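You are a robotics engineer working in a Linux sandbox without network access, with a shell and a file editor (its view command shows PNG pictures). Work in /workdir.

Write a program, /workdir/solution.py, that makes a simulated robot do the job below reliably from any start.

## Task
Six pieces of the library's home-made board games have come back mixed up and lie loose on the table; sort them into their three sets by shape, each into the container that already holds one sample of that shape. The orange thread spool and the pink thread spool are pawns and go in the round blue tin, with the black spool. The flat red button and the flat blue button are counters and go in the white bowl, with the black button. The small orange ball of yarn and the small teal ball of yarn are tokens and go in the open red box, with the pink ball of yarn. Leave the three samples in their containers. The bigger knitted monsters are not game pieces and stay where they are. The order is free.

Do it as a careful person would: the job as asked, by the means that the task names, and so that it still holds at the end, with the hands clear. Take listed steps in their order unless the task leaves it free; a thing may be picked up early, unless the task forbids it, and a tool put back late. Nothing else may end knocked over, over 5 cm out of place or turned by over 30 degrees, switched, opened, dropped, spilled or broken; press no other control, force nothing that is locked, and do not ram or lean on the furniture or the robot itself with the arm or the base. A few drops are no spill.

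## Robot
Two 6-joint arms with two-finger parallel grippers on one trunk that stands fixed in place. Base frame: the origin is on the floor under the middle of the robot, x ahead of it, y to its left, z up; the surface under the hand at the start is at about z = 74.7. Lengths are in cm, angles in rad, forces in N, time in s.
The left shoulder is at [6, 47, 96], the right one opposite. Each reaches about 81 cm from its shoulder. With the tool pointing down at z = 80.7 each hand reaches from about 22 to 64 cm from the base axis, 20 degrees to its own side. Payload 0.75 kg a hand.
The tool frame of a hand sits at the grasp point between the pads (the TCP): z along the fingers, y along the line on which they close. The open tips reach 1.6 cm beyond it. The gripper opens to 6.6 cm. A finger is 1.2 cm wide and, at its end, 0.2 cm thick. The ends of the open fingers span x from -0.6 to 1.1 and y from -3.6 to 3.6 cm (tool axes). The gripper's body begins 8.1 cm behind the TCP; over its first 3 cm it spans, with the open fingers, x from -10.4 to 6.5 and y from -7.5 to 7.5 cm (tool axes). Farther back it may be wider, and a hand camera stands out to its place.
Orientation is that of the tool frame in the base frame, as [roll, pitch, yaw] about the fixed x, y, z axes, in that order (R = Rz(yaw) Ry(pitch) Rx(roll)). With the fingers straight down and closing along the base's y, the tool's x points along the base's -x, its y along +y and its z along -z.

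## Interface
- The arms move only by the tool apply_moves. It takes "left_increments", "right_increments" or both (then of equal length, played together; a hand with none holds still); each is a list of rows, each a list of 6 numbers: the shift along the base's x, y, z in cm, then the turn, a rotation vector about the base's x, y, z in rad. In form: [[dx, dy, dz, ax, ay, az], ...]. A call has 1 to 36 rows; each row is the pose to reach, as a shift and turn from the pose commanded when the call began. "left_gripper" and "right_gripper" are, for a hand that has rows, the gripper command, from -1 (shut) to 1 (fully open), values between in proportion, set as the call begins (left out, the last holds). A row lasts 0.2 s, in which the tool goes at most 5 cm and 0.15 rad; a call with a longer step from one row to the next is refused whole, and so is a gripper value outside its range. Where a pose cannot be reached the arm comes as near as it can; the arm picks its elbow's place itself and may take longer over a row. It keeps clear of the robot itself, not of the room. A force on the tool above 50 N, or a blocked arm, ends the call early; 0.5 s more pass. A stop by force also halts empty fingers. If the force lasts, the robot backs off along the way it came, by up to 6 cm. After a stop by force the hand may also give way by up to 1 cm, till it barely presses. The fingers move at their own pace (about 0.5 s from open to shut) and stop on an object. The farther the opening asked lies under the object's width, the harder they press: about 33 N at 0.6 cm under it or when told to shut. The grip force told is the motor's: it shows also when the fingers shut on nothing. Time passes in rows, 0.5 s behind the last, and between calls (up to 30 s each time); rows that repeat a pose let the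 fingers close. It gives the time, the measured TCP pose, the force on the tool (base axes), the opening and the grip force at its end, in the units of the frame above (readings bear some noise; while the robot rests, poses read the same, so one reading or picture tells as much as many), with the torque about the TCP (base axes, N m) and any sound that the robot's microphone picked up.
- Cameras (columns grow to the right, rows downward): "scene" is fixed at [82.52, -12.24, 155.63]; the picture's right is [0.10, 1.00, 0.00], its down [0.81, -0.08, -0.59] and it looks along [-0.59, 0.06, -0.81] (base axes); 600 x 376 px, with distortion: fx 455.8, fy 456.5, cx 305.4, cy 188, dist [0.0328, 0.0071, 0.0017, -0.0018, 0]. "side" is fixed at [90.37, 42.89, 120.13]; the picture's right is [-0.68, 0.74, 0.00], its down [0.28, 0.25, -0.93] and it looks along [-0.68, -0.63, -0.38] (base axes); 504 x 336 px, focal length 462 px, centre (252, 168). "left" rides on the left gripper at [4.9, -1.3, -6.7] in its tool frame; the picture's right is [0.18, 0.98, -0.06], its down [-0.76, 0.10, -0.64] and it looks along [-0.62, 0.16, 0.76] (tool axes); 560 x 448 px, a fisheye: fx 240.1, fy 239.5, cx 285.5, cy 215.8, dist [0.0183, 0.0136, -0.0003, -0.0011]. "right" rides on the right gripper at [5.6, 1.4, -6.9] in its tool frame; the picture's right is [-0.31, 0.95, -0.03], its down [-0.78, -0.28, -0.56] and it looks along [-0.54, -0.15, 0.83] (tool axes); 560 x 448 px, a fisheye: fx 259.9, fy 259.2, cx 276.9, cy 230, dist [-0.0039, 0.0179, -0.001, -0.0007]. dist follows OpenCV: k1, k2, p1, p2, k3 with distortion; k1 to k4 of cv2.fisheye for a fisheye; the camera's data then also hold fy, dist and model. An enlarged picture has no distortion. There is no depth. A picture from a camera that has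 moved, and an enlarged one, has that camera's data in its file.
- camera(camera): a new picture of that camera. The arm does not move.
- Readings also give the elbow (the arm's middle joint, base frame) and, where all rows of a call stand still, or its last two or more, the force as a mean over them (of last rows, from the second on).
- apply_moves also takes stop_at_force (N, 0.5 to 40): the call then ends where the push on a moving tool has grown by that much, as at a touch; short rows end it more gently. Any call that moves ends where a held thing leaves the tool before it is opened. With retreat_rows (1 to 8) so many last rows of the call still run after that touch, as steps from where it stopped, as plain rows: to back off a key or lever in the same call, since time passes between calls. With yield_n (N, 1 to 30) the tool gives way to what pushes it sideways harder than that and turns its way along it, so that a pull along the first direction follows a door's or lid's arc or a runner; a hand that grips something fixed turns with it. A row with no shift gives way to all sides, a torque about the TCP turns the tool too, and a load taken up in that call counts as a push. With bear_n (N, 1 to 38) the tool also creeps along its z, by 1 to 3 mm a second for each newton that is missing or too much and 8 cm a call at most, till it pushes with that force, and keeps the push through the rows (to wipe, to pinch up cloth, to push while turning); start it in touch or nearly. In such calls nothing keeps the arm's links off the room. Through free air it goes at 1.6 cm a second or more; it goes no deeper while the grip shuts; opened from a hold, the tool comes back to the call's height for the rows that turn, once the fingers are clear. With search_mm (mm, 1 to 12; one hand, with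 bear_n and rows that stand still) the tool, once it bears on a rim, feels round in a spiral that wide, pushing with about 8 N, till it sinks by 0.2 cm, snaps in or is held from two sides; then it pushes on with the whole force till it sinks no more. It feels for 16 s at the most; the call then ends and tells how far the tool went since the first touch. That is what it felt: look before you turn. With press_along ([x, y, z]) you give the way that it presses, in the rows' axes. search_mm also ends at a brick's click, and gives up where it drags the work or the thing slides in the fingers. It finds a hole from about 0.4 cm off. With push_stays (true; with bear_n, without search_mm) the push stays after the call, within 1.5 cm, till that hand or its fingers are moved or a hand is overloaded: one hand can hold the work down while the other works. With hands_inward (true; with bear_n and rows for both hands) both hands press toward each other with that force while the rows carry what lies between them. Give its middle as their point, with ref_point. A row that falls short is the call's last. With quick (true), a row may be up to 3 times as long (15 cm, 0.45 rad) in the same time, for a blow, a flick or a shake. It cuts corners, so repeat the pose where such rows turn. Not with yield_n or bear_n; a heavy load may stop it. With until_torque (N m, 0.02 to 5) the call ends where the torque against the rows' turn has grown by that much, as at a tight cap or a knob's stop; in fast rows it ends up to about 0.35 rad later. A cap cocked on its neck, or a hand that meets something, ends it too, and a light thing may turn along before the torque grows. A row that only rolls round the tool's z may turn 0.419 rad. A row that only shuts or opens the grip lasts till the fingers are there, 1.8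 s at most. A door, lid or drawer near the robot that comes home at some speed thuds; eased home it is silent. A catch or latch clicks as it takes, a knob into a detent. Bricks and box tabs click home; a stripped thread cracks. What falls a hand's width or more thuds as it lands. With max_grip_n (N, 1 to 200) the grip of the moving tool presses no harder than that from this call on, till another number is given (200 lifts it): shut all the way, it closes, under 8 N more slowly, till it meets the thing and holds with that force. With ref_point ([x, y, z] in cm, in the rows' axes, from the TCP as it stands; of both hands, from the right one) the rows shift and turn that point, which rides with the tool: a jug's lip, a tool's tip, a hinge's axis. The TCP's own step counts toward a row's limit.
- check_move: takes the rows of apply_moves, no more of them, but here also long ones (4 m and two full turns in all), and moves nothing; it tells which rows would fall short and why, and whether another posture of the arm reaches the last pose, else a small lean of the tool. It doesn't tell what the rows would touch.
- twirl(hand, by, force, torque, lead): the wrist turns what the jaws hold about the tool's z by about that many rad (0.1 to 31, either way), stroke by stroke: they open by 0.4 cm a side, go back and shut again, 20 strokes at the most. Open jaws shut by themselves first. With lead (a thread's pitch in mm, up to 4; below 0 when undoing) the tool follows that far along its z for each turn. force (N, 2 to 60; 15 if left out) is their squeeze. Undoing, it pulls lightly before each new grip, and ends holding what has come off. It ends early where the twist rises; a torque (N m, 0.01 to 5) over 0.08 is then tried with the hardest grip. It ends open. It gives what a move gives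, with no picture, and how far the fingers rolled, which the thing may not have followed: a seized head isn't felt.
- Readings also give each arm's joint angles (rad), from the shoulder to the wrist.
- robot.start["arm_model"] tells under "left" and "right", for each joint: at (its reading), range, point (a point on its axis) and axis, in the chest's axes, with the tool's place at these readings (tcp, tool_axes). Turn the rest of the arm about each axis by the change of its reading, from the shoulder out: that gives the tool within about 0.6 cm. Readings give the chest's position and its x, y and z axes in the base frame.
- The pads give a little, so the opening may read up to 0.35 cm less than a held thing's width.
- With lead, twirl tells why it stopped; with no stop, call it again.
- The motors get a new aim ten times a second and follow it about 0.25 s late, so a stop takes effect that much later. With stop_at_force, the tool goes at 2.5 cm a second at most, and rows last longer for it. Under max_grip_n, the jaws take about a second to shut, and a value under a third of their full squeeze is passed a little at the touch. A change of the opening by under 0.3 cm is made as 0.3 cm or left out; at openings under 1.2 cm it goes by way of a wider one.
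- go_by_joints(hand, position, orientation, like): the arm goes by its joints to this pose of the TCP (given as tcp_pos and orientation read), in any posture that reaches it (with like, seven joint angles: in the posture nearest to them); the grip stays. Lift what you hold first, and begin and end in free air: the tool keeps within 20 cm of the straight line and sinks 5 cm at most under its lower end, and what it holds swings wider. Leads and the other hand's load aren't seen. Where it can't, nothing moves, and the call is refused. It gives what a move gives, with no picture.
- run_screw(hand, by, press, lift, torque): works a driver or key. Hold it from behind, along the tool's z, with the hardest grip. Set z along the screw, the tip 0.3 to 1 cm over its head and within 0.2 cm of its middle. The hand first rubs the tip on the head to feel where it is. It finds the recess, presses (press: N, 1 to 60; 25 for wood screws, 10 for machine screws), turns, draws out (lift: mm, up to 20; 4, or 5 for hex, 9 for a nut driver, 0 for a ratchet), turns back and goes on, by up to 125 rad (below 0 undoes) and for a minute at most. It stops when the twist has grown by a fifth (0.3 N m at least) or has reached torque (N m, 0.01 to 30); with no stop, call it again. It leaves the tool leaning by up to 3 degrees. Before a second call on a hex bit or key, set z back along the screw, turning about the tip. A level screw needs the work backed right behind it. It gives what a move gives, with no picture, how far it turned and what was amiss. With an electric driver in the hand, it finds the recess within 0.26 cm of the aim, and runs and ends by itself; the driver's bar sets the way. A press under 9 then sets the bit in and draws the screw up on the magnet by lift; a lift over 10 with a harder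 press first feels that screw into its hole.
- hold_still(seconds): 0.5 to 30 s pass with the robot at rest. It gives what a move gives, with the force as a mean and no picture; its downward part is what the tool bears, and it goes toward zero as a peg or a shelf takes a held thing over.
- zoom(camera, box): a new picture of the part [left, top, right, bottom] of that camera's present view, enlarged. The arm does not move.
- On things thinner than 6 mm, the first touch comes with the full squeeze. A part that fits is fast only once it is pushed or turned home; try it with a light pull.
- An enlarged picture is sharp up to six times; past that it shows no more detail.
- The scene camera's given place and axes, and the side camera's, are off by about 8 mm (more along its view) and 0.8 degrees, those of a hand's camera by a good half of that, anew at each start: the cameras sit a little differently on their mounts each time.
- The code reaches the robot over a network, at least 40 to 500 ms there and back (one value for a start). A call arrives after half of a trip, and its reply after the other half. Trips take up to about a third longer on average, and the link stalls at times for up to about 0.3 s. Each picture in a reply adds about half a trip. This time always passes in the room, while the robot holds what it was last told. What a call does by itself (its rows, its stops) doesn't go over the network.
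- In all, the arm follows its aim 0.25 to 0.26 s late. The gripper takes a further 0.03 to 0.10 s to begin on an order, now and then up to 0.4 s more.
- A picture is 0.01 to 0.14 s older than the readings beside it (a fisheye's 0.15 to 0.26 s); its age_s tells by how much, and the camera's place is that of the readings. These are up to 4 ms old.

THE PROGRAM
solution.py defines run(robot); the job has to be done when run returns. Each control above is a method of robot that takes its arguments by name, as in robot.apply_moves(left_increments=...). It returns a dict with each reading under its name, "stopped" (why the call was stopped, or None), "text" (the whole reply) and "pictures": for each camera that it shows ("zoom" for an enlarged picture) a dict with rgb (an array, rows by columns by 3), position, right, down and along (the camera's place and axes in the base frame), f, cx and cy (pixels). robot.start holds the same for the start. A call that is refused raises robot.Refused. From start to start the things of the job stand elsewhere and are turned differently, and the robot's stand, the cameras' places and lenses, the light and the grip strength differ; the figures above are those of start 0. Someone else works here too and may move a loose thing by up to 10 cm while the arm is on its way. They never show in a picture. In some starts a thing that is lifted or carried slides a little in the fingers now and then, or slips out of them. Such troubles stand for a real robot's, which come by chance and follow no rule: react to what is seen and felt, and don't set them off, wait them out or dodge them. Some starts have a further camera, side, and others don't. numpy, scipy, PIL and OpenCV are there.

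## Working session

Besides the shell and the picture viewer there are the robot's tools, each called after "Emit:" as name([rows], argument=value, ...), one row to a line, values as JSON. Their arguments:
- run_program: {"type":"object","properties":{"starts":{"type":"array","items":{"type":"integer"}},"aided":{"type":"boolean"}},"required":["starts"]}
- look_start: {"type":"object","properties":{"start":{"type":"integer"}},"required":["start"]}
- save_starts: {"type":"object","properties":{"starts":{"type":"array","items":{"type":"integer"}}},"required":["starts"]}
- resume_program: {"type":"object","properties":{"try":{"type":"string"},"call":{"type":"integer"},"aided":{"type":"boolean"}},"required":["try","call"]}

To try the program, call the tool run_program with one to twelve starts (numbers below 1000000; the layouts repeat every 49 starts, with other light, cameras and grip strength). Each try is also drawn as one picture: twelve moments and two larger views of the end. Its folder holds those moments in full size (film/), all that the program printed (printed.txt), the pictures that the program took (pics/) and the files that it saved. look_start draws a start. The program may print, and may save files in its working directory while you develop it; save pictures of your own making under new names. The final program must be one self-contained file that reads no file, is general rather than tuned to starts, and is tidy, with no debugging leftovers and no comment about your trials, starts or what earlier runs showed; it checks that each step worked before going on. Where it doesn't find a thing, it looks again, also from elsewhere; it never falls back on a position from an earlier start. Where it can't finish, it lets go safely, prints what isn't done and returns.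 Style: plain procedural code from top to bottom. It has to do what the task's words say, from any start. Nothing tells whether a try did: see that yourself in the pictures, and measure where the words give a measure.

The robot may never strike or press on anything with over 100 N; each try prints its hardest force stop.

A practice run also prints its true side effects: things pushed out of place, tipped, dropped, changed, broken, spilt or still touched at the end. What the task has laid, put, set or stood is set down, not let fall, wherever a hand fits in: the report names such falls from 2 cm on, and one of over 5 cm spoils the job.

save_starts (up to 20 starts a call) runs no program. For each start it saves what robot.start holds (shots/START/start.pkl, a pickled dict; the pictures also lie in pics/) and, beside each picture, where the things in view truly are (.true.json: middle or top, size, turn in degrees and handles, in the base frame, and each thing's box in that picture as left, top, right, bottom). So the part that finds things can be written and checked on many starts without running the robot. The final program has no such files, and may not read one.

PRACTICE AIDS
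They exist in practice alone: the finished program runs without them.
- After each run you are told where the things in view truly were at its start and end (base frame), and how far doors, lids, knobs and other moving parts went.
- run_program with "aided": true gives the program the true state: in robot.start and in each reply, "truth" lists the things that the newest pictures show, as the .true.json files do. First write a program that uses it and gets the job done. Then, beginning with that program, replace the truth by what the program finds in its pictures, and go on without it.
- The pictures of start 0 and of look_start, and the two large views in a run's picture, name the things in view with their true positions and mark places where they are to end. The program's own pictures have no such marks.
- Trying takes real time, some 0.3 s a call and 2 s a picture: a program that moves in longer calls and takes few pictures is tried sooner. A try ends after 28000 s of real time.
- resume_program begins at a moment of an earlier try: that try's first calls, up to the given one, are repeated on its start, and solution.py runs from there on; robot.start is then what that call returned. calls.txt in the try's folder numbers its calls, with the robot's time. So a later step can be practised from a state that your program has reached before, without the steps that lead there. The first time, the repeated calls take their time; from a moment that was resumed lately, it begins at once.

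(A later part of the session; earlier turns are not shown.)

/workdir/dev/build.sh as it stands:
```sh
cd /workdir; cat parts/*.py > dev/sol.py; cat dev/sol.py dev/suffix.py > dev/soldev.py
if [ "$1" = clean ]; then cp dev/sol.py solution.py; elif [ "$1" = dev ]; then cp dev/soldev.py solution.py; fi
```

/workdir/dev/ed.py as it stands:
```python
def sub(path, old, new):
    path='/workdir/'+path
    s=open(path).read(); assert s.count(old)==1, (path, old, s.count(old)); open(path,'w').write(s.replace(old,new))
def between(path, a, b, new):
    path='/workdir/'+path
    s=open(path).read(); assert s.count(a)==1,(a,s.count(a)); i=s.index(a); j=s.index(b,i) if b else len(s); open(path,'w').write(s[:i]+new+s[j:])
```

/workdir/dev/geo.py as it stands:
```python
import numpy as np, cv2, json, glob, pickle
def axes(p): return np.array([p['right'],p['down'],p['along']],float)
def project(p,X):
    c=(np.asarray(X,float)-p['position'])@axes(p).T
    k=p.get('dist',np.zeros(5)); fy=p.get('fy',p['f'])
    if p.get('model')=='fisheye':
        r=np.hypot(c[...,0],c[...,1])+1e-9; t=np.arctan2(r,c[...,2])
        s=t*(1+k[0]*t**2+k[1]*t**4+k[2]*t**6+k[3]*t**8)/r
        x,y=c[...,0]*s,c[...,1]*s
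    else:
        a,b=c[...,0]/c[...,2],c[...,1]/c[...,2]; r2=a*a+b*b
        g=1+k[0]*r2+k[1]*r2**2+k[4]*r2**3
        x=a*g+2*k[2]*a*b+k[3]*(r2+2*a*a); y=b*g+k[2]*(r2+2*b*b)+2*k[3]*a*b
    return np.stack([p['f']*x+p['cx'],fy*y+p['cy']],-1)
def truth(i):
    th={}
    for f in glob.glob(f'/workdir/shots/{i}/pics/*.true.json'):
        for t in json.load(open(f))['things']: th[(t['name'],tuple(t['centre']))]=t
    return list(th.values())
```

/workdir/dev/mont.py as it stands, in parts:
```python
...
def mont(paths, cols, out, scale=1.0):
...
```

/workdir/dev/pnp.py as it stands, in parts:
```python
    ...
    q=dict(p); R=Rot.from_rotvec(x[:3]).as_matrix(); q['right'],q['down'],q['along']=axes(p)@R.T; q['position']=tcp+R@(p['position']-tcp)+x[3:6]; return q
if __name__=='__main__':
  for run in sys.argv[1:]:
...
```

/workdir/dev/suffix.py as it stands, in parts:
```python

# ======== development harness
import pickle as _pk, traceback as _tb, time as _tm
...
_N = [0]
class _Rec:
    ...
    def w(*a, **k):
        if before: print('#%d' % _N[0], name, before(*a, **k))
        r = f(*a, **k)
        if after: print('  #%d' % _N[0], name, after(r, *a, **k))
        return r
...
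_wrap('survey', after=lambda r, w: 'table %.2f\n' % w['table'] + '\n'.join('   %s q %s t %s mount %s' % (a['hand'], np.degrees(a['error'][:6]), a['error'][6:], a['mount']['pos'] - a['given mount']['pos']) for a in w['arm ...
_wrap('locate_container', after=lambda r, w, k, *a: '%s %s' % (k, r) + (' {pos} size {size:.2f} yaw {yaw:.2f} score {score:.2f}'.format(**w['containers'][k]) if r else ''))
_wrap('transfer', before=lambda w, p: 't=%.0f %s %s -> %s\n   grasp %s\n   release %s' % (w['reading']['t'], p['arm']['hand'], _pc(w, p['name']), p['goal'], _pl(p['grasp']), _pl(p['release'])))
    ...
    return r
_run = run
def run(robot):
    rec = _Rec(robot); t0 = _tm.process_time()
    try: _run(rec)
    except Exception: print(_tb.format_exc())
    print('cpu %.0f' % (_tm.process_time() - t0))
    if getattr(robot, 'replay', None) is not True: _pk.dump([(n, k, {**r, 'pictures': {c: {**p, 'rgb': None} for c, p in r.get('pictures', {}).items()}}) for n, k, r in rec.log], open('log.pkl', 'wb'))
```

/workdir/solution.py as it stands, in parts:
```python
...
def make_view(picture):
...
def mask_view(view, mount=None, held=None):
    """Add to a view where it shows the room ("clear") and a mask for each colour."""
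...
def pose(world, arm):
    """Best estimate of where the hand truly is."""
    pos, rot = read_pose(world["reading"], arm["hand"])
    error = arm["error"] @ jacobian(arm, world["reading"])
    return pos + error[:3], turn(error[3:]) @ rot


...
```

Emit:
run_program(starts=[3,4,5,6,7,8], aided=true)

```text
start 3: the program ran to its end; ended at 456 s after 237 calls; force stops 0; side effects: none; picture: runs/008_start3/film.png
truly, at the start (base frame, cm): thread spool middle [30.7, 23.9, 76.1], turned 115.0 degrees; biscuit tin middle [45.7, 22.7, 77.3], turned -85.0 degrees; thread spool middle [38.4, -8.7, 76.1], turned 102.0 degrees; button middle [35.1, -13.4, 74.3], turned -179.0 degrees; bead bowl middle [49.3, 5.0, 76.2], turned -85.0 degrees; button middle [31.4, 11.1, 74.3], turned 176.0 degrees; yarn oddment middle [30.5, 5.6, 75.5]; gift box middle [48.8, -12.1, 78.7], turned -85.0 degrees; yarn oddment middle [33.4, 16.5, 75.5]; yarn oddment middle [48.8, -12.1, 75.7]; button middle [49.3, 5.0, 75.0], turned -85.0 degrees; three-eyed monster topper middle [60.4, -9.6, 76.2], turned -78.0 degrees; thread spool middle [45.7, 22.7, 76.4], turned -85.0 degrees; eyeless monster topper middle [60.1, -28.1, 75.7], turned -132.0 degrees
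truly, at the end (base frame, cm): thread spool middle [49.8, 22.7, 76.4], turned 113.0 degrees; biscuit tin middle [45.7, 22.7, 77.3], turned -85.0 degrees; thread spool middle [44.6, 19.0, 76.4], turned 21.0 degrees; button middle [49.4, 4.7, 75.4], turned -161.0 degrees; bead bowl middle [49.2, 4.8, 76.2], turned -86.0 degrees; button middle [49.2, 5.0, 75.7], turned -138.0 degrees; yarn oddment middle [52.6, -12.1, 75.7]; gift box middle [48.8, -12.1, 78.7], turned -85.0 degrees; yarn oddment middle [48.3, -9.1, 75.8]; knitted eye middle [58.9, -48.2, 75.4], turned -77.0 degrees; thread spool middle [45.7, 22.7, 76.4], turned -85.0 degrees; knitted eye middle [59.8, -52.2, 75.5], turned -27.0 degrees; knitted eye middle [60.7, -56.3, 75.5], turned 23.0 degrees; knitted eye middle [62.5, -47.4, 75.4], turned 73.0 degrees; eye tray middle [61.6, -51.8, 74.8], turned -77.0 degrees; knitted eye middle [63.5, -51.4, 75.5], turned 123.0 degrees
truly, parts that move: needle ring turns from 0 (shut) to 360 (open) degrees: 0 at the start, 0 to 0 on the way, 0 at the end; knitting mill crank turns from 0 (shut) to 360 (open) degrees: 0 at the start, 0 to 0 on the way, 0 at the end; row counter button slides from 0 (shut) to 4 (open) mm: -0 at the start, -0 to -0 on the way, -0 at the end; counter reset button slides from 0 (shut) to 4 (open) mm: -0 at the start, -0 to -0 on the way, -0 at the end
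-0.04  0.08  0.2 ]
  #149 set_down True [49.47  4.77 76.3 ] yaw 0.79 lean 0.48 w 3.2 gap 0.63 drop 0.3
  #151 note_pieces red button[49.85  4.67 75.26] 1.00
#151 transfer t=290 left blue button[31.68 11.29 74.51] 1.00 -> bowl
   grasp [31.68 11.29 74.41] yaw -1.59 lean 0.00 w 4.6 gap 2.78
   release [49.46  4.72 76.41] yaw -0.79 lean 0.24 w 3.2 gap 1.35 drop 0.3
  #156 has_moved False pink spool [18.28 11.36 75.78] 0.64 1.5707963267948966
  #156 note_pieces blue button[31.73 11.13 74.51] 0.99
  #159 note_pieces blue button[31.74 11.12 74.51] 0.99
  #161 note_pieces blue button[31.73 11.08 74.51] 1.00
  #166 touch_down True h 0.20 F [-1.0, 2.0, 11.5]
  #167 pick True width 2.08 at [31.56 11.07 74.53]
  #171 locate_container bowl True [49.59  4.59 74.33] size 5.36 yaw 0.00 score 0.60
  #177 set_down True [49.61  4.57 76.41] yaw -0.79 lean 0.24 w 3.2 gap 1.35 drop 0.3
  #179 note_pieces blue button[49.79  4.65 75.26] 0.99
#179 transfer t=342 left teal ball[33.8  16.54 75.78] 0.98 -> [36.69  0.19 74.33]
   grasp [33.8  16.54 75.03] yaw 0.19 lean 0.00 w 5.6 gap 3.00
   release [36.69  0.19 75.33] yaw -1.05 lean 0.00 w 5.2 gap 2.85 drop 0.3
  #182 note_pieces teal ball[33.74 16.46 75.78] 1.00
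  #184 note_pieces teal ball[33.74 16.48 75.78] 0.98
  #186 pick True width 1.59 at [33.58 16.59 74.87]
  #190 note_pieces False
  #202 touch_down True h 0.24 F [-7.5, 12.8, 4.9]
  #205 set_down True [36.69  0.19 75.33] yaw -1.05 lean 0.00 w 5.2 gap 2.85 drop 0.3
  #207 note_pieces teal ball[36.95  0.15 75.78] 1.00
#207 transfer t=393 right teal ball[36.95  0.15 75.78] 1.00 -> box
   grasp [36.95  0.15 75.03] yaw 1.25 lean 0.00 w 5.6 gap 2.48
   release [48.7  -8.69 76.35] yaw 1.65 lean 0.24 w 3.9 gap 0.95 drop 1.1
  #213 note_pieces teal ball[36.87  0.12 75.78] 1.00
  #215 note_pieces teal ball[36.86  0.16 75.78] 0.98
  #218 settle True 3 miss [-0.05  0.05 -0.03] [-0.26  0.18  0.06]
  #219 pick True width 1.61 at [36.82  0.32 74.79]
  #223 locate_container box True [ 48.99 -12.41  74.33] size 6.18 yaw 0.08 score 0.53
  #227 settle True 3 miss [-0.01  0.06 -0.01] [0.12 0.14 0.1 ]
  #230 settle True 3 miss [-0.13 -0.21 -0.36] [-0.42  0.51 -0.4 ]
  #233 set_down True [48.7  -8.74 76.35] yaw 1.65 lean 0.24 w 3.9 gap 0.95 drop 1.1
  #235 has_moved False orange spool [ 61.49 -10.05  75.78] 0.69 1.5707963267948966
  #235 has_moved False pink spool [ 46.68 -11.64  75.98] 0.67 1.3089969389957472
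  #235 note_pieces teal ball[48.58 -9.34 75.98] 1.00
All six pieces are sorted.
cpu 40

start 4: the program ran to its end; ended at 253 s after 167 calls; force stops 0; side effects: none; picture: runs/008_start4/film.png
truly, at the start (base frame, cm): thread spool middle [57.1, -34.9, 78.0], turned -4.0 degrees; biscuit tin middle [63.8, -52.8, 79.0], turned -130.0 degrees; thread spool middle [38.8, -57.9, 78.0], turned 155.0 degrees; button middle [27.8, -73.7, 76.0], turned 170.0 degrees; bead bowl middle [53.9, -67.9, 78.0], turned -130.0 degrees; button middle [48.0, -52.4, 76.0], turned 67.0 degrees; yarn oddment middle [42.0, -65.8, 77.3]; gift box middle [41.5, -79.7, 80.6], turned -130.0 degrees; yarn oddment middle [48.0, -60.8, 77.3]; thread spool middle [63.8, -52.8, 78.3], turned -130.0 degrees; button middle [53.9, -67.9, 76.8], turned -130.0 degrees
truly, at the end (base frame, cm): thread spool middle [67.5, -52.8, 78.3], turned 5.0 degrees; biscuit tin middle [63.8, -52.8, 79.0], turned -130.0 degrees; thread spool middle [59.9, -52.6, 78.3], turned 173.0 degrees; button middle [53.9, -67.8, 77.1], turned -169.0 degrees; bead bowl middle [53.9, -67.9, 78.0], turned -130.0 degrees; button middle [53.9, -68.0, 77.5], turned 46.0 degrees; yarn oddment middle [44.8, -82.3, 77.5]; gift box middle [41.5, -79.7, 80.6], turned -130.0 degrees; yarn oddment middle [38.4, -82.7, 77.5]; thread spool middle [63.8, -52.8, 78.3], turned -130.0 degrees; yarn oddment middle [41.5, -79.7, 77.5]
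truly, parts that move: row counter button slides from 0 (shut) to 4 (open) mm: -0 at the start, -0 to -0 on the way, -0 at the end; knitting mill crank turns from 0 (shut) to 360 (open) degrees: 0 at the start, 0 to 0 on the way, 0 at the end; counter reset button slides from 0 (shut) to 4 (open) mm: -0 at the start, -0 to -0 on the way, -0 at the end
eces orange ball[ 41.44 -65.63  77.22] 1.00
  #85 pick True width 1.60 at [ 41.39 -65.57  76.31]
  #89 locate_container box True [ 41.06 -79.64  75.77] size 6.36 yaw 0.88 score 0.57
  #95 set_down True [ 43.89 -81.98  78.19] yaw -0.69 lean 0.24 w 3.9 gap 1.08 drop 1.5
  #97 has_moved False pink spool [ 38.12 -80.88  77.42] 0.81 0.5235987755982988
  #97 note_pieces orange ball[ 44.21 -82.19  77.42] 0.97
#97 transfer t=151 right teal ball[ 47.38 -60.71  77.22] 0.97 -> box
   grasp [ 47.38 -60.71  76.47] yaw -0.83 lean 0.00 w 5.6 gap 1.95
   release [ 38.72 -82.47  78.19] yaw -2.26 lean 0.24 w 3.9 gap 1.08 drop 1.5
  #100 note_pieces teal ball[ 47.33 -60.58  77.22] 0.99
  #102 note_pieces teal ball[ 47.35 -60.61  77.22] 0.98
  #104 pick True width 1.37 at [ 47.04 -60.52  76.34]
  #108 locate_container box True [ 40.91 -79.64  75.77] size 6.36 yaw 0.88 score 0.59
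  #114 set_down True [ 38.57 -82.47  78.19] yaw -2.26 lean 0.24 w 3.9 gap 1.08 drop 1.5
  #116 note_pieces teal ball[ 37.79 -82.64  77.42] 0.99
#116 transfer t=185 right red button[ 27.21 -73.57  75.95] 0.92 -> bowl
   grasp [ 27.21 -73.57  75.85] yaw -0.90 lean 0.00 w 4.6 gap 1.66
   release [ 53.21 -67.74  77.25] yaw -0.52 lean 0.00 w 3.2 gap 1.32 drop 0.3
  #119 note_pieces red button[ 27.29 -73.54  75.95] 0.97
  #121 note_pieces red button[ 27.38 -73.71  75.95] 0.98
  #123 note_pieces red button[ 27.34 -73.67  75.95] 0.99
  #128 touch_down True h 0.13 F [2.7, -3.9, 7.2]
  #129 pick True width 2.05 at [ 27.45 -73.73  75.91]
  #133 locate_container bowl True [ 53.36 -67.74  75.77] size 5.36 yaw 0.00 score 0.48
  #139 set_down True [ 53.36 -67.74  77.25] yaw -0.52 lean 0.00 w 3.2 gap 1.32 drop 0.3
  #141 note_pieces red button[ 53.47 -67.65  76.7 ] 0.97
#141 transfer t=219 right blue button[ 47.43 -52.26  75.95] 0.99 -> bowl
   grasp [ 47.43 -52.26  75.85] yaw -0.13 lean 0.00 w 4.6 gap 3.00
   release [ 53.36 -67.74  77.6 ] yaw -0.52 lean 0.00 w 3.2 gap 1.44 drop 0.3
  #144 note_pieces blue button[ 47.44 -52.27  75.95] 0.97
  #146 note_pieces blue button[ 47.48 -52.25  75.95] 0.99
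  #148 note_pieces blue button[ 47.46 -52.26  75.95] 1.00
  #152 touch_down True h 0.06 F [3.3, 0.7, 7.7]
  #153 pick True width 2.05 at [ 47.44 -52.51  75.83]
  #157 locate_container bowl True [ 53.36 -67.74  75.77] size 5.36 yaw 0.00 score 0.49
  #163 set_down True [ 53.36 -67.74  77.6 ] yaw -0.52 lean 0.00 w 3.2 gap 1.44 drop 0.3
  #165 note_pieces blue button[ 53.58 -68.09  76.7 ] 1.00
All six pieces are sorted.
cpu 24

start 5: the program ran to its end; ended at 443 s after 271 calls; force stops 0; side effects: none; picture: runs/008_start5/film.png
truly, at the start (base frame, cm): thread spool middle [37.0, 31.2, 76.3], turned -174.0 degrees; biscuit tin middle [50.4, 24.1, 77.3], turned -88.0 degrees; thread spool middle [43.5, 0.1, 76.3], turned 170.0 degrees; button middle [39.7, -18.6, 74.3], turned -162.0 degrees; bead bowl middle [53.1, 6.2, 76.2], turned -88.0 degrees; button middle [39.2, 6.9, 74.3], turned -157.0 degrees; yarn oddment middle [40.7, -8.6, 75.6]; gift box middle [51.7, -10.9, 78.6], turned -88.0 degrees; yarn oddment middle [36.6, 14.2, 75.6]; yarn oddment middle [51.7, -10.9, 75.7]; button middle [53.1, 6.2, 75.0], turned -88.0 degrees; three-eyed monster topper middle [65.4, -16.6, 76.2], turned -70.0 degrees; thread spool middle [50.4, 24.1, 76.6], turned -88.0 degrees; eyeless monster topper middle [63.4, -25.4, 75.7], turned -76.0 degrees
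truly, at the end (base frame, cm): thread spool middle [54.5, 24.2, 76.6], turned -103.0 degrees; biscuit tin middle [50.4, 24.1, 77.3], turned -88.0 degrees; thread spool middle [49.2, 20.4, 76.6], turned 118.0 degrees; button middle [53.1, 6.1, 75.7], turned -179.0 degrees; bead bowl middle [53.1, 6.2, 76.2], turned -88.0 degrees; button middle [53.0, 6.2, 75.4], turned -147.0 degrees; yarn oddment middle [55.7, -11.2, 75.7]; gift box middle [51.7, -10.9, 78.6], turned -88.0 degrees; yarn oddment middle [51.1, -7.3, 75.7]; counter reset button middle [60.0, 58.9, 90.4], slid to -0.0 (shut 0.0, open 0.4); knitting mill crank middle [68.0, 49.9, 90.9], turned to 0.0 degrees (shut 0.0, open 360.0); knitted eye middle [58.6, -49.2, 75.5], turned -57.0 degrees; knitted eye middle [60.6, -52.3, 75.4], turned -7.0 degrees; thread spool middle [50.4, 24.1, 76.6], turned -88.0 degrees; needle ring middle [67.6, 61.3, 89.2], turned to 0.0 degrees (shut 0.0, open 360.0); knitted eye middle [62.0, -46.9, 75.5], turned 93.0 degrees
truly, parts that move: counter reset button slides from 0 (shut) to 4 (open) mm: -0 at the start, -0 to -0 on the way, -0 at the end; knitting mill crank turns from 0 (shut) to 360 (open) degrees: 0 at the start, 0 to 0 on the way, 0 at the end; needle ring turns from 0 (shut) to 360 (open) degrees: 0 at the start, 0 to 0 on the way, 0 at the end; row counter button slides from 0 (shut) to 4 (open) mm: -0 at the start, -0 to -0 on the way, -0 at the end
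.24 w 3.2 gap 1.16 drop 0.3
  #161 note_pieces blue button[39.17  6.48 74.47] 0.97
  #164 note_pieces blue button[39.18  6.48 74.47] 1.00
  #166 note_pieces blue button[39.16  6.51 74.47] 1.00
  #171 touch_down True h 0.12 F [-13.0, 16.2, 7.3]
  #172 pick True width 2.03 at [39.39  6.75 74.39]
  #176 locate_container bowl True [53.12  5.86 74.29] size 5.26 yaw 0.00 score 0.58
  #184 set_down True [53.14  5.84 76.02] yaw -0.79 lean 0.24 w 3.2 gap 1.16 drop 0.3
  #186 note_pieces blue button[53.18  5.83 75.22] 1.00
#186 transfer t=319 right red button[ 39.56 -18.74  74.47] 0.98 -> [39.62  0.21 74.29]
   grasp [ 39.56 -18.73  74.37] yaw 0.70 lean 0.12 w 4.6 gap 3.00
   release [39.63  0.21 74.67] yaw 0.26 lean 0.12 w 4.2 gap 2.75 drop 0.3
  #191 note_pieces red button[ 39.61 -18.75  74.47] 1.00
  #194 note_pieces red button[ 39.59 -18.73  74.47] 1.00
  #196 note_pieces red button[ 39.59 -18.78  74.47] 1.00
  #201 touch_down True h 0.11 F [-2.1, -1.7, 8.6]
  #202 pick True width 2.03 at [ 39.78 -18.78  74.41]
  #206 note_pieces False
  #215 touch_down True h 0.11 F [-2.4, -3.4, 7.4]
  #218 set_down True [39.63  0.21 74.67] yaw 0.26 lean 0.12 w 4.2 gap 2.75 drop 0.3
  #220 note_pieces red button[39.64  0.16 74.47] 1.00
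#220 transfer t=367 left red button[39.64  0.16 74.47] 1.00 -> bowl
   grasp [39.64  0.16 74.37] yaw -0.95 lean 0.00 w 4.6 gap 2.22
   release [53.14  5.84 76.37] yaw -0.79 lean 0.24 w 3.2 gap 1.29 drop 0.3
  #226 note_pieces red button[39.72  0.18 74.47] 0.99
  #228 note_pieces red button[39.71  0.15 74.47] 1.00
  #230 note_pieces red button[39.74  0.12 74.47] 0.97
  #233 settle True 3 miss [ 0.05 -0.02 -0.2 ] [-0.09 -0.05 -0.3 ]
  #236 touch_down True h 0.43 F [-16.3, 24.6, 2.8]
  #238 pick False width 4.58 at [39.93 -0.05 74.94]
#238 transfer t=397 left red button[39.74  0.12 74.47] 0.97 -> bowl
   grasp [39.74  0.12 74.37] yaw -0.95 lean 0.00 w 4.6 gap 2.22
   release [53.14  5.84 76.37] yaw -0.79 lean 0.24 w 3.2 gap 1.29 drop 0.3
  #242 note_pieces red button[39.72  0.15 74.47] 1.00
  #245 note_pieces red button[39.71  0.16 74.47] 0.99
  #247 note_pieces red button[39.73  0.16 74.47] 0.99
  #254 touch_down True h 0.08 F [12.5, -18.2, 8.9]
  #255 pick True width 2.03 at [39.83  0.33 74.39]
  #259 locate_container bowl True [53.12  5.86 74.29] size 5.26 yaw 0.00 score 0.59
  #267 set_down True [53.14  5.84 76.37] yaw -0.79 lean 0.24 w 3.2 gap 1.29 drop 0.3
  #269 note_pieces red button[53.42  5.7  75.22] 0.99
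All six pieces are sorted.
cpu 39

start 6: the program ran to its end; ended at 379 s after 245 calls; force stops 0; side effects: none; picture: runs/008_start6/film.png
truly, at the start (base frame, cm): thread spool middle [38.5, 16.5, 77.6], turned -113.0 degrees; biscuit tin middle [53.6, 20.4, 78.7], turned -92.0 degrees; thread spool middle [36.3, 6.4, 77.6], turned -87.0 degrees; button middle [38.0, -4.1, 75.5], turned -142.0 degrees; bead bowl middle [55.0, 2.4, 77.5], turned -92.0 degrees; button middle [35.6, 12.4, 75.5], turned 178.0 degrees; yarn oddment middle [45.2, 0.9, 76.8]; gift box middle [52.5, -14.6, 80.1], turned -92.0 degrees; yarn oddment middle [43.7, 7.8, 76.8]; yarn oddment middle [52.5, -14.6, 77.0]; button middle [55.0, 2.4, 76.3], turned -92.0 degrees; thread spool middle [53.6, 20.4, 77.9], turned -92.0 degrees; eyeless monster topper middle [59.3, -26.8, 76.9], turned -111.0 degrees; three-eyed monster topper middle [68.6, -15.6, 77.4], turned -67.0 degrees
truly, at the end (base frame, cm): thread spool middle [57.3, 18.3, 77.9], turned -77.0 degrees; biscuit tin middle [53.6, 20.4, 78.7], turned -92.0 degrees; thread spool middle [51.1, 17.2, 77.9], turned -153.0 degrees; button middle [55.2, 2.3, 76.6], turned -130.0 degrees; bead bowl middle [54.9, 2.5, 77.5], turned -92.0 degrees; button middle [55.1, 2.3, 77.0], turned -176.0 degrees; yarn oddment middle [55.7, -14.7, 77.0]; gift box middle [52.5, -14.6, 80.1], turned -92.0 degrees; yarn oddment middle [57.2, -14.5, 79.8]; counter reset button middle [65.4, 54.5, 91.7], slid to -0.0 (shut 0.0, open 0.4); knitted eye middle [56.9, -55.0, 76.8], turned -59.0 degrees; knitted eye middle [55.5, -58.8, 76.7], turned -9.0 degrees; knitted eye middle [58.2, -51.2, 76.8], turned -109.0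 degrees; eye tray middle [58.7, -55.6, 76.1], turned -109.0 degrees; knitted eye middle [60.5, -56.3, 76.8], turned 91.0 degrees; knitted eye middle [59.1, -60.0, 76.7], turned 141.0 degrees
truly, parts that move: counter reset button slides from 0 (shut) to 4 (open) mm: -0 at the start, -0 to -0 on the way, -0 at the end; knitting mill crank turns from 0 (shut) to 360 (open) degrees: 0 at the start, 0 to 0 on the way, 0 at the end; needle ring turns from 0 (shut) to 360 (open) degrees: 0 at the start, 0 to 0 on the way, 0 at the end; row counter button slides from 0 (shut) to 4 (open) mm: -0 at the start, -0 to -0 on the way, -0 at the end
.04 lean 0.24 w 3.9 gap 1.08 drop 1.5
  #164 note_pieces teal ball[44.46  7.76 76.79] 1.00
  #166 note_pieces teal ball[44.42  7.76 76.79] 1.00
  #168 pick True width 1.62 at [44.56  7.82 75.79]
  #172 locate_container box True [ 53.41 -14.59  75.34] size 6.36 yaw -0.04 score 0.56
  #179 set_down True [ 57.09 -14.74  77.76] yaw -0.04 lean 0.24 w 3.9 gap 1.08 drop 1.5
  #181 has_moved False teal ball [ 59.11 -14.9   76.99] 0.64 None
  #181 has_moved False orange spool [ 69.62 -16.36  76.79] 0.56 1.0471975511965976
  #181 note_pieces False
#181 search_piece teal ball [ 56.91 -14.73  76.99]
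  #184 has_moved False pink spool [ 50.67 -17.71  76.99] 0.68 1.0471975511965976
  #184 has_moved False teal ball [ 59.01 -14.01  76.99] 0.67 None
  #184 has_moved False orange spool [ 68.09 -16.01  76.79] 0.60 1.832595714594046
  #184 note_pieces False
  #187 has_moved False orange spool [ 68.32 -16.1   76.79] 0.61 2.0943951023931953
  #187 note_pieces teal ball[ 58.25 -13.62  76.99] 0.81
  #187 search_piece True
#187 transfer t=300 left red button[38.91 -4.16 75.52] 0.87 -> bowl
   grasp [38.92 -4.17 75.42] yaw -1.00 lean 0.12 w 4.6 gap 3.00
   release [56.14  2.33 77.2 ] yaw -0.79 lean 0.48 w 3.2 gap 0.64 drop 0.3
  #192 note_pieces red button[38.82 -4.14 75.52] 0.97
  #194 note_pieces red button[38.83 -4.12 75.52] 0.98
  #196 note_pieces red button[38.83 -4.17 75.52] 0.98
  #201 touch_down True h 0.41 F [2.3, -5.3, 1.7]
  #202 pick True width 2.03 at [38.71 -4.17 75.66]
  #206 locate_container bowl True [56.11  2.21 75.34] size 5.08 yaw 0.00 score 0.61
  #211 settle True 3 miss [-0.01  0.08 -0.3 ] [-0.1   0.32  0.2 ]
  #216 set_down True [56.14  2.18 77.2 ] yaw -0.79 lean 0.48 w 3.2 gap 0.64 drop 0.3
  #218 note_pieces red button[56.25  2.11 76.27] 0.93
#218 transfer t=342 left blue button[36.34 12.23 75.52] 0.82 -> bowl
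   grasp [36.34 12.23 75.42] yaw -0.85 lean 0.00 w 4.6 gap 3.00
   release [56.14  2.18 77.65] yaw -0.79 lean 0.48 w 3.2 gap 0.80 drop 0.3
  #221 note_pieces blue button[36.35 12.36 75.52] 0.94
  #223 note_pieces blue button[36.35 12.41 75.52] 0.98
  #225 note_pieces blue button[36.33 12.36 75.52] 0.99
  #230 touch_down True h 0.13 F [-3.5, 3.6, 7.8]
  #231 pick True width 2.04 at [36.49 12.63 75.5 ]
  #235 locate_container bowl True [55.96  2.36 75.34] size 5.08 yaw 0.00 score 0.56
  #241 set_down True [55.99  2.33 77.65] yaw -0.79 lean 0.48 w 3.2 gap 0.80 drop 0.3
  #243 note_pieces blue button[56.4   1.85 76.27] 0.99
Not sorted: orange ball.
cpu 38

start 7: the program ran to its end; ended at 336 s after 221 calls; force stops 0; side effects: none; picture: runs/008_start7/film.png
truly, at the start (base frame, cm): thread spool middle [38.5, 12.7, 76.0], turned -161.0 degrees; biscuit tin middle [54.5, 11.7, 77.3], turned -91.0 degrees; thread spool middle [37.2, -9.0, 76.0], turned 60.0 degrees; button middle [40.1, -15.0, 74.2], turned 34.0 degrees; bead bowl middle [56.1, -6.3, 76.2], turned -91.0 degrees; button middle [39.5, 1.3, 74.2], turned 52.0 degrees; yarn oddment middle [45.8, -8.8, 75.5]; gift box middle [53.7, -23.2, 78.9], turned -91.0 degrees; yarn oddment middle [45.0, -0.9, 75.5]; yarn oddment middle [53.7, -23.2, 75.7]; thread spool middle [54.5, 11.7, 76.3], turned -91.0 degrees; button middle [56.1, -6.3, 75.0], turned -91.0 degrees; three-eyed monster topper middle [68.8, -29.4, 76.1], turned -71.0 degrees; eyeless monster topper middle [66.1, -40.5, 75.6], turned -69.0 degrees
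truly, at the end (base frame, cm): thread spool middle [57.9, 9.8, 76.3], turned -109.0 degrees; biscuit tin middle [54.5, 11.7, 77.3], turned -91.0 degrees; thread spool middle [51.6, 9.4, 76.3], turned 2.0 degrees; button middle [55.8, -6.8, 75.3], turned 58.0 degrees; bead bowl middle [56.1, -6.3, 76.2], turned -91.0 degrees; button middle [56.2, -6.3, 75.7], turned 43.0 degrees; yarn oddment middle [57.8, -23.3, 75.7]; gift box middle [53.7, -23.2, 78.9], turned -91.0 degrees; yarn oddment middle [53.7, -19.5, 75.7]; knitted eye middle [59.7, -58.9, 75.4], turned -89.0 degrees; knitted eye middle [59.8, -63.1, 75.4], turned -39.0 degrees; yarn oddment middle [53.7, -23.2, 75.7]; knitted eye middle [63.5, -58.8, 75.4], turned 61.0 degrees; knitted square middle [65.2, -50.0, 74.3], its own corners [[61.4, -44.6, 74.5], [61.8, -54.6, 74.3], [68.7, -55.3, 74.3], [68.3, -45.3, 74.3]], 100% lying open; eyeless monster topper middle [66.1, -40.5, 75.6], turned -69.0 degrees; eye tray middle [61.6, -63.1, 74.7], turned -89.0 degrees
truly, parts that move: needle ring turns from 0 (shut) to 360 (open) degrees: 0 at the start, 0 to 0 on the way, 0 at the end; knitting mill crank turns from 0 (shut) to 360 (open) degrees: 0 at the start, 0 to 0 on the way, 0 at the end; row counter button slides from 0 (shut) to 4 (open) mm: -0 at the start, -0 to -0 on the way, -0 at the end; counter reset button slides from 0 (shut) to 4 (open) mm: -0 at the start, -0 to -0 on the way, -0 at the end
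pool [ 67.82 -29.73  74.87] 0.61 0.2617993877991494
  #129 note_pieces False
  #132 has_moved False orange spool [ 67.47 -28.98  74.87] 0.64 0.2617993877991494
  #132 note_pieces False
  #135 note_pieces False
  #138 note_pieces False
  #141 has_moved False orange spool [ 67.84 -30.82  74.87] 0.74 0.5235987755982988
  #141 note_pieces orange ball[ 56.85 -23.48  75.07] 0.96
  #141 search_piece True
#141 transfer t=225 right teal ball[44.66 -1.1  74.87] 0.99 -> box
   grasp [44.83 -1.03 74.14] yaw 0.36 lean 0.24 w 5.6 gap 2.88
   release [ 53.5  -19.73  75.84] yaw 1.53 lean 0.24 w 3.9 gap 1.08 drop 1.5
  #144 note_pieces teal ball[44.64 -1.07 74.87] 0.97
  #147 note_pieces teal ball[44.59 -1.04 74.87] 0.97
  #149 pick True width 1.49 at [44.61 -1.21 73.89]
  #153 locate_container box True [ 53.35 -23.31  73.42] size 6.36 yaw -0.04 score 0.59
  #159 set_down True [ 53.5  -19.63  75.84] yaw 1.53 lean 0.24 w 3.9 gap 1.08 drop 1.5
  #161 note_pieces teal ball[ 53.24 -19.63  75.07] 0.99
#161 transfer t=260 right red button[ 39.66 -15.08  73.59] 1.00 -> bowl
   grasp [ 39.66 -15.08  73.49] yaw 0.38 lean 0.00 w 4.6 gap 2.19
   release [55.87 -6.44 75.26] yaw 0.79 lean 0.36 w 3.2 gap 0.85 drop 0.3
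  #164 note_pieces red button[ 39.68 -15.18  73.59] 1.00
  #167 note_pieces red button[ 39.71 -15.15  73.59] 1.00
  #169 note_pieces red button[ 39.78 -15.06  73.59] 1.00
  #176 touch_down True h 0.13 F [5.3, 3.4, 7.9]
  #177 pick True width 2.06 at [ 39.85 -15.13  73.55]
  #181 locate_container bowl True [55.85 -6.46 73.42] size 5.08 yaw 0.00 score 0.56
  #187 set_down True [55.87 -6.44 75.26] yaw 0.79 lean 0.36 w 3.2 gap 0.85 drop 0.3
  #189 note_pieces red button[55.55 -6.83 74.34] 1.00
#189 transfer t=296 right blue button[39.08  1.15 73.59] 0.97 -> bowl
   grasp [39.08  1.15 73.49] yaw 0.97 lean 0.00 w 4.6 gap 3.00
   release [55.87 -6.44 75.61] yaw 0.79 lean 0.36 w 3.2 gap 1.03 drop 0.3
  #192 note_pieces blue button[39.09  1.13 73.59] 1.00
  #194 note_pieces blue button[39.09  1.14 73.59] 1.00
  #196 note_pieces blue button[39.11  1.12 73.59] 1.00
  #203 touch_down True h 0.13 F [-18.9, -25.7, 3.8]
  #204 pick True width 2.04 at [39.17  1.2  73.55]
  #208 locate_container bowl True [55.85 -6.46 73.42] size 5.08 yaw 0.00 score 0.55
  #211 settle True 3 miss [ 0.05 -0.09  0.6 ] [ 0.27 -0.39  0.01]
  #217 set_down True [55.87 -6.44 75.61] yaw 0.79 lean 0.36 w 3.2 gap 1.03 drop 0.3
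  #219 note_pieces blue button[56.17 -6.23 74.34] 1.00
All six pieces are sorted.
cpu 35

start 8: the program ran to its end; ended at 347 s after 201 calls; force stops 0; side effects: none; picture: runs/008_start8/film.png
truly, at the start (base frame, cm): thread spool middle [34.7, 14.3, 77.2], turned 141.0 degrees; biscuit tin middle [45.7, 19.2, 78.6], turned -85.0 degrees; thread spool middle [36.8, -13.7, 77.2], turned -148.0 degrees; button middle [35.3, -16.9, 75.3], turned 1.0 degrees; bead bowl middle [49.3, 1.5, 77.2], turned -85.0 degrees; button middle [28.9, 13.4, 75.3], turned 82.0 degrees; yarn oddment middle [34.8, -2.3, 76.5]; gift box middle [48.7, -15.7, 80.0], turned -85.0 degrees; yarn oddment middle [39.8, 0.4, 76.5]; yarn oddment middle [48.7, -15.7, 76.7]; thread spool middle [45.7, 19.2, 77.6], turned -85.0 degrees; button middle [49.3, 1.5, 76.0], turned -85.0 degrees; three-eyed monster topper middle [61.6, -16.7, 77.2], turned -50.0 degrees
truly, at the end (base frame, cm): thread spool middle [49.2, 17.2, 77.6], turned 125.0 degrees; biscuit tin middle [45.7, 19.2, 78.6], turned -85.0 degrees; thread spool middle [42.9, 15.0, 77.6], turned 148.0 degrees; button middle [49.3, 1.6, 76.4], turned -7.0 degrees; bead bowl middle [49.3, 1.5, 77.2], turned -85.0 degrees; button middle [49.2, 1.2, 76.8], turned 93.0 degrees; yarn oddment middle [52.4, -15.2, 76.7]; gift box middle [48.7, -15.7, 80.0], turned -85.0 degrees; yarn oddment middle [48.0, -11.9, 76.8]; knitting mill crank middle [62.0, 45.8, 91.9], turned to 0.0 degrees (shut 0.0, open 360.0); needle ring middle [61.0, 57.2, 90.2], turned to 0.0 degrees (shut 0.0, open 360.0); thread spool middle [45.7, 19.2, 77.6], turned -85.0 degrees; knitted eye middle [63.8, -50.8, 76.4], turned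 -89.0 degrees; knitted square middle [63.1, -41.0, 75.4], its own corners [[58.7, -36.0, 75.5], [60.2, -45.9, 75.4], [67.2, -45.9, 75.4], [65.6, -36.0, 75.4]], 100% lying open; knitted eye middle [63.9, -54.6, 76.4], turned -39.0 degrees; row counter button middle [58.7, 26.2, 77.5], slid to -0.0 (shut 0.0, open 0.4)
truly, parts that move: knitting mill crank turns from 0 (shut) to 360 (open) degrees: 0 at the start, 0 to 0 on the way, 0 at the end; needle ring turns from 0 (shut) to 360 (open) degrees: 0 at the start, 0 to 0 on the way, 0 at the end; row counter button slides from 0 (shut) to 4 (open) mm: -0 at the start, -0 to -0 on the way, -0 at the end; counter reset button slides from 0 (shut) to 4 (open) mm: -0 at the start, -0 to -0 on the way, -0 at the end
ll[ 48.12 -11.97  76.62] 0.97
#116 transfer t=214 right red button[ 35.25 -16.94  75.14] 0.97 -> bowl
   grasp [ 35.26 -16.92  75.04] yaw 0.93 lean 0.24 w 4.6 gap 1.22
   release [49.61  1.27 76.57] yaw 0.79 lean 0.36 w 3.2 gap 0.79 drop 0.3
  #119 note_pieces red button[ 35.41 -17.01  75.14] 1.00
  #121 has_moved False pink spool [ 36.52 -13.51  76.42] 0.84 2.356194490192345
  #121 note_pieces red button[ 35.45 -16.97  75.14] 1.00
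  #123 note_pieces red button[ 35.45 -16.96  75.14] 1.00
  #128 touch_down True h 0.33 F [-2.8, -4.1, 7.5]
  #129 pick True width 2.05 at [ 35.52 -16.82  75.3 ]
  #133 locate_container bowl True [49.59  1.5  74.97] size 5.08 yaw 0.00 score 0.59
  #141 set_down True [49.61  1.52 76.57] yaw 0.79 lean 0.36 w 3.2 gap 0.79 drop 0.3
  #143 note_pieces red button[49.63  1.57 75.89] 1.00
#143 transfer t=253 left blue button[29.02 13.13 75.14] 0.90 -> bowl
   grasp [29.02 13.13 75.04] yaw -0.97 lean 0.00 w 4.6 gap 2.93
   release [49.61  1.48 77.04] yaw -0.79 lean 0.24 w 3.2 gap 1.23 drop 0.3
  #148 has_moved False pink spool [21.8   3.   76.42] 0.76 2.0943951023931953
  #148 note_pieces blue button[29.05 13.25 75.14] 0.98
  #151 has_moved False pink spool [21.29  5.39 76.42] 0.85 1.5707963267948966
  #151 note_pieces blue button[29.08 13.3  75.14] 1.00
  #153 has_moved False pink spool [21.91  6.54 76.42] 0.72 1.0471975511965976
  #153 note_pieces blue button[29.1  13.31 75.14] 0.99
  #158 touch_down True h 0.02 F [-1.5, -0.7, 10.4]
  #159 pick True width 2.08 at [29.04 13.32 74.99]
  #163 locate_container bowl True [49.59  1.1  74.97] size 5.08 yaw 0.00 score 0.58
  #169 set_down True [49.61  1.08 77.04] yaw -0.79 lean 0.24 w 3.2 gap 1.23 drop 0.3
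  #171 note_pieces blue button[49.63  0.7  75.89] 1.00
#171 transfer t=296 left pink spool[ 37.01 -13.77  77.02] 0.97 -> tin
   grasp [ 37.19 -14.04  77.44] yaw -0.97 lean 0.48 w 3.9 gap 0.92
   release [43.6  14.56 78.14] yaw -2.09 lean 0.48 w 3.9 gap 1.41 drop 0.3
  #174 note_pieces pink spool[ 36.93 -13.82  77.07] 0.94
  #177 note_pieces pink spool[ 36.93 -13.84  77.02] 0.99
  #180 settle True 3 miss [-0.02  0.01 -0.32] [0.14 0.09 0.19]
  #181 pick True width 2.53 at [ 37.13 -14.13  77.35]
  #185 locate_container tin True [45.89 18.8  74.97] size 8.02 yaw 0.00 score 0.54
  #194 touch_down True h 2.66 F [-9.8, 5.1, 6.6]
  #197 set_down True [43.35 14.41 78.14] yaw -2.09 lean 0.48 w 3.9 gap 1.41 drop 0.3
  #199 note_pieces pink spool[43.17 14.69 77.42] 0.90
All six pieces are sorted.
cpu 36
```

```bash
cd /workdir && python - <<'EOF'
import sys; sys.path.insert(0,'dev')
from ed import *
sub('dev/suffix.py',"_run = run\n","""_SNAP = []
_take = take_view
def take_view(w, camera, picture=None):
    v = _take(w, camera, picture); a = v['arm']
    _SNAP.append({'call': _N[0], 'camera': camera, 'pos': v['pos'], 'axes': v['axes'], 'width': v.get('width'), 'mount': a and a['mount'], 'load': a and a['load'], 'table': w['table'], 'held': w['held'],
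                  'containers': {k: dict(c) for k, c in w['containers'].items()}, 'pieces': {k: dict(c) for k, c in w['pieces'].items()}, 'hand': a and pose(w, a)})
    return v
_run = run
""")
sub('dev/suffix.py',"    if getattr(robot, 'replay'","    _pk.dump(_SNAP, open('snap.pkl', 'wb'))\n    if getattr(robot, 'replay'")
EOF
cat > dev/rl.py <<'EOF'
"""Loading and replaying of logged runs."""
import pickle, glob, os, sys, numpy as np
from PIL import Image
def files(run):
    log=pickle.load(open(f'/workdir/runs/{run}/log.pkl','rb'))
    pics=sorted(glob.glob(f'/workdir/runs/{run}/pics/*.png'),key=lambda p:int(os.path.basename(p).split('_')[0]))
    rest=[p for p in pics if not os.path.basename(p).startswith('000_')]
    for i,(n,k,r) in enumerate(log):
        for c,p in r['pictures'].items():
            p['file']=f'/workdir/runs/{run}/pics/000_{c}.png' if i==0 else rest.pop(0)
            assert p['file'].endswith(c+'.png')
    return log
def fill(r):
    return {**r,'pictures':{c:{**p,'rgb':np.array(Image.open(p['file']).convert('RGB'))} for c,p in r['pictures'].items()}}
class Replay:
    replay=True
    class Refused(Exception): pass
    def __init__(s,run):
        s.log=files(run); s.i=0
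        st=int(run.split('start')[1].split('_')[0]); f=f'/workdir/shots/{st}/start.pkl'
        s.start=fill(s.log[0][2])
        if os.path.exists(f):
            for c,p in pickle.load(open(f,'rb'))['pictures'].items():
                if not np.array_equal(p['rgb'],s.start['pictures'][c]['rgb']): print('start picture differs',c)
    def __getattr__(s,n):
        def f(**k):
            s.i+=1; assert s.log[s.i][0]==n,(s.i,n); return fill(s.log[s.i][2])
        return f
def replay(run):
    src=open(f'/workdir/runs/{run}/solution.py').read().split('# ======== development harness')[0]+open('/workdir/dev/suffix.py').read()
    g={}; exec(src,g); os.chdir(f'/workdir/runs/{run}'); g['run'](Replay(run))
def views(run,S,after_survey=True):
    """Yields (snapshot, view, reply) with the views as the program had placed them, masked by module S."""
    log=files(run)
    for s in pickle.load(open(f'/workdir/runs/{run}/snap.pkl','rb')):
        if after_survey and not s['containers']: continue
        r=fill(log[s['call']][2]); p=r['pictures'][s['camera']]; s['file']=p['file']
        v=S.make_view(p); v.update(pos=s['pos'],axes=s['axes'],width=s['width'],camera=s['camera'])
        S.mask_view(v,s['mount'],s['load'])
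        yield s,v,r
if __name__=='__main__':
    replay(sys.argv[1])
EOF
for s in 3 4 5 6 7 8; do echo 008_start$s; done | xargs -P2 -I{} sh -c 'python dev/rl.py {} | tail -2'; cat dev/data.py
```

```text
All six pieces are sorted.
cpu 23
All six pieces are sorted.
cpu 38
All six pieces are sorted.
cpu 37
Not sorted: orange ball.
cpu 35
All six pieces are sorted.
cpu 33
All six pieces are sorted.
cpu 35
import sys; sys.path.insert(0,'/workdir/dev')
from geo import *
from scipy.optimize import least_squares
from scipy.spatial.transform import Rotation as Rot
def label(T):
    g=lambda n:[t for t in T if t['name']==n]
    box,bowl,tin=g('gift box')[0],g('bead bowl')[0],g('biscuit tin')[0]
    u=np.array(tin['centre'])-box['centre']
    out={'box':box,'bowl':bowl,'tin':tin}
    for n,c,names in(('button',bowl,('red button','blue button','black button')),('thread spool',tin,('pink spool','orange spool','black spool')),('yarn oddment',box,('orange ball','teal ball','pink ball'))):
        ins=[t for t in g(n) if np.hypot(*(np.array(t['centre'])-c['centre'])[:2])<2]
        o=sorted([t for t in g(n) if t not in ins],key=lambda t:u@t['centre'])
        for a,b in zip(names,o): out[a]=b
        if ins: out[names[2]]=ins[0]
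    return out
def start_views(i):
    s=pickle.load(open(f'/workdir/shots/{i}/start.pkl','rb')); out={}
    for c,p in s['pictures'].items():
        T=[t for t in json.load(open(f'/workdir/shots/{i}/pics/000_{c}.true.json'))['things'] if t['name'] in('button','thread spool','yarn oddment') and 'box' in t]
        T=[t for t in T if t['box'][0]>0 and t['box'][1]>0 and t['box'][2]<p['rgb'].shape[1]-1 and t['box'][3]<p['rgb'].shape[0]-1]
        if len(T)<4: continue
        X=np.array([t['centre'] for t in T]); U=np.array([[(t['box'][0]+t['box'][2])/2,(t['box'][1]+t['box'][3])/2] for t in T])
        def mv(x):
            q=dict(p); A=axes(p)@Rot.from_rotvec(x[:3]).as_matrix().T
            q['right'],q['down'],q['along']=A; q['position']=p['position']+x[3:]; return q
        r=least_squares(lambda x:np.r_[(project(mv(x),X)-U).ravel(),x[3:]/1.5],np.zeros(6),loss='soft_l1')
        out[c]=mv(r.x)
    return out
```

```bash
cd /workdir && grep -A22 "transfer.*orange ball" runs/008_start6/printed.txt | cut -c1-170 | head -50;  grep -A16 "transfer.*orange ball" runs/008_start7/printed.txt | cut -c1-170; grep -h '!!' runs/008*/printed.txt | cut -c1-150 | head
```

```text
#96 transfer t=152 right orange ball[46.04  0.79 76.79] 0.97 -> box
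   grasp [46.36  0.91 76.13] yaw 0.36 lean 0.48 w 5.6 gap 1.46
   release [ 57.14 -14.81  77.76] yaw -0.02 lean 0.24 w 3.9 gap 1.08 drop 1.5
  #101 note_pieces orange ball[45.98  0.91 76.79] 0.98
  #104 note_pieces orange ball[45.95  0.88 76.79] 0.96
  #106 pick True width 1.39 at [46.2   1.07 76.06]
  #110 locate_container box True [ 53.31 -14.59  75.34] size 6.36 yaw -0.04 score 0.57
  #116 set_down True [ 56.99 -14.66  77.76] yaw -0.02 lean 0.24 w 3.9 gap 1.08 drop 1.5
  #118 has_moved False orange spool [ 69.62 -16.4   76.79] 0.56 1.0471975511965976
  #118 note_pieces False
#118 search_piece orange ball [ 56.81 -14.66  76.99]
  #121 has_moved False pink spool [ 50.61 -17.56  76.99] 0.63 1.3089969389957472
  #121 has_moved False orange spool [ 68.21 -16.08  76.79] 0.59 1.832595714594046
  #121 note_pieces False
  #124 has_moved False orange spool [ 68.4  -16.1   76.79] 0.61 2.0943951023931953
  #124 note_pieces False
  #127 has_moved False pink spool [ 52.8  -18.05  76.99] 0.87 1.5707963267948966
  #127 has_moved False orange spool [ 68.25 -16.    76.79] 0.58 1.832595714594046
  #127 note_pieces False
  #130 has_moved False orange ball [ 69.02 -16.47  76.79] 0.58 None
  #130 note_pieces False
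  #133 note_pieces False
  #136 note_pieces False
#101 transfer t=159 right orange ball[45.45 -8.91 74.87] 0.96 -> box
   grasp [45.45 -8.91 74.12] yaw 0.90 lean 0.00 w 5.6 gap 1.60
   release [ 57.18 -23.48  75.84] yaw -0.02 lean 0.24 w 3.9 gap 1.08 drop 1.5
  #106 note_pieces orange ball[45.48 -8.93 74.87] 0.97
  #108 note_pieces orange ball[45.46 -8.94 74.87] 0.96
  #110 pick True width 1.51 at [45.27 -9.24 73.6 ]
  #114 locate_container box True [ 53.35 -23.41  73.42] size 6.36 yaw -0.04 score 0.53
  #121 set_down True [ 57.03 -23.48  75.84] yaw -0.02 lean 0.24 w 3.9 gap 1.08 drop 1.5
  #123 has_moved False orange ball [ 68.19 -30.36  74.87] 0.63 None
  #123 note_pieces False
#123 search_piece orange ball [ 56.85 -23.48  75.07]
  #126 has_moved False orange spool [ 67.4  -29.66  74.87] 0.56 1.832595714594046
  #126 note_pieces False
  #129 has_moved False orange spool [ 67.82 -29.73  74.87] 0.61 0.2617993877991494
  #129 note_pieces False
  #132 has_moved False orange spool [ 67.47 -28.98  74.87] 0.64 0.2617993877991494
  #132 note_pieces False
```

```bash
cd /workdir && cat > dev/see.py <<'EOF'
"""see.py run:call[,call] ... -> montage /tmp/m.png"""
import sys; sys.path.insert(0,'/workdir/dev')
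import rl, numpy as np, cv2
from PIL import Image
from mont import mont
ims=[]
for a in sys.argv[1:]:
    run,calls=a.split(':'); log=rl.files(run)
    for c in map(int,calls.split(',')):
        for p in log[c][2]['pictures'].values():
            im=np.array(Image.open(p['file']).convert('RGB')); cv2.putText(im,f'{run} {c}',(3,14),0,0.5,(255,255,0),1); ims.append(im)
k=1 if len(ims)<=4 else 0.85 if len(ims)<=6 else 0.65
mont([cv2.resize(i,None,fx=k,fy=k,interpolation=cv2.INTER_AREA) for i in ims],2 if len(ims)in(2,4) else 3 if len(ims)<=6 else 4,'/tmp/m.png')
EOF
cat dev/mont.py; python dev/see.py 008_start6:110,118,121 008_start7:123,126,141
```

```text
import sys, cv2, numpy as np
def mont(paths, cols, out, scale=1.0):
    ims=[cv2.imread(p) if isinstance(p,str) else p for p in paths]
    ims=[i for i in ims if i is not None]
    ims=[cv2.resize(i,None,fx=scale,fy=scale,interpolation=cv2.INTER_AREA if scale<1 else cv2.INTER_CUBIC) for i in ims]
    h=max(i.shape[0] for i in ims); w=max(i.shape[1] for i in ims)
    rows=(len(ims)+cols-1)//cols
    M=np.zeros((rows*h,cols*w,3),np.uint8)
    for k,i in enumerate(ims):
        M[(k//cols)*h:(k//cols)*h+i.shape[0],(k%cols)*w:(k%cols)*w+i.shape[1]]=i
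    cv2.imwrite(out,M)
if __name__=="__main__":
    mont(sys.argv[4:],int(sys.argv[2]),sys.argv[1],float(sys.argv[3]))
```

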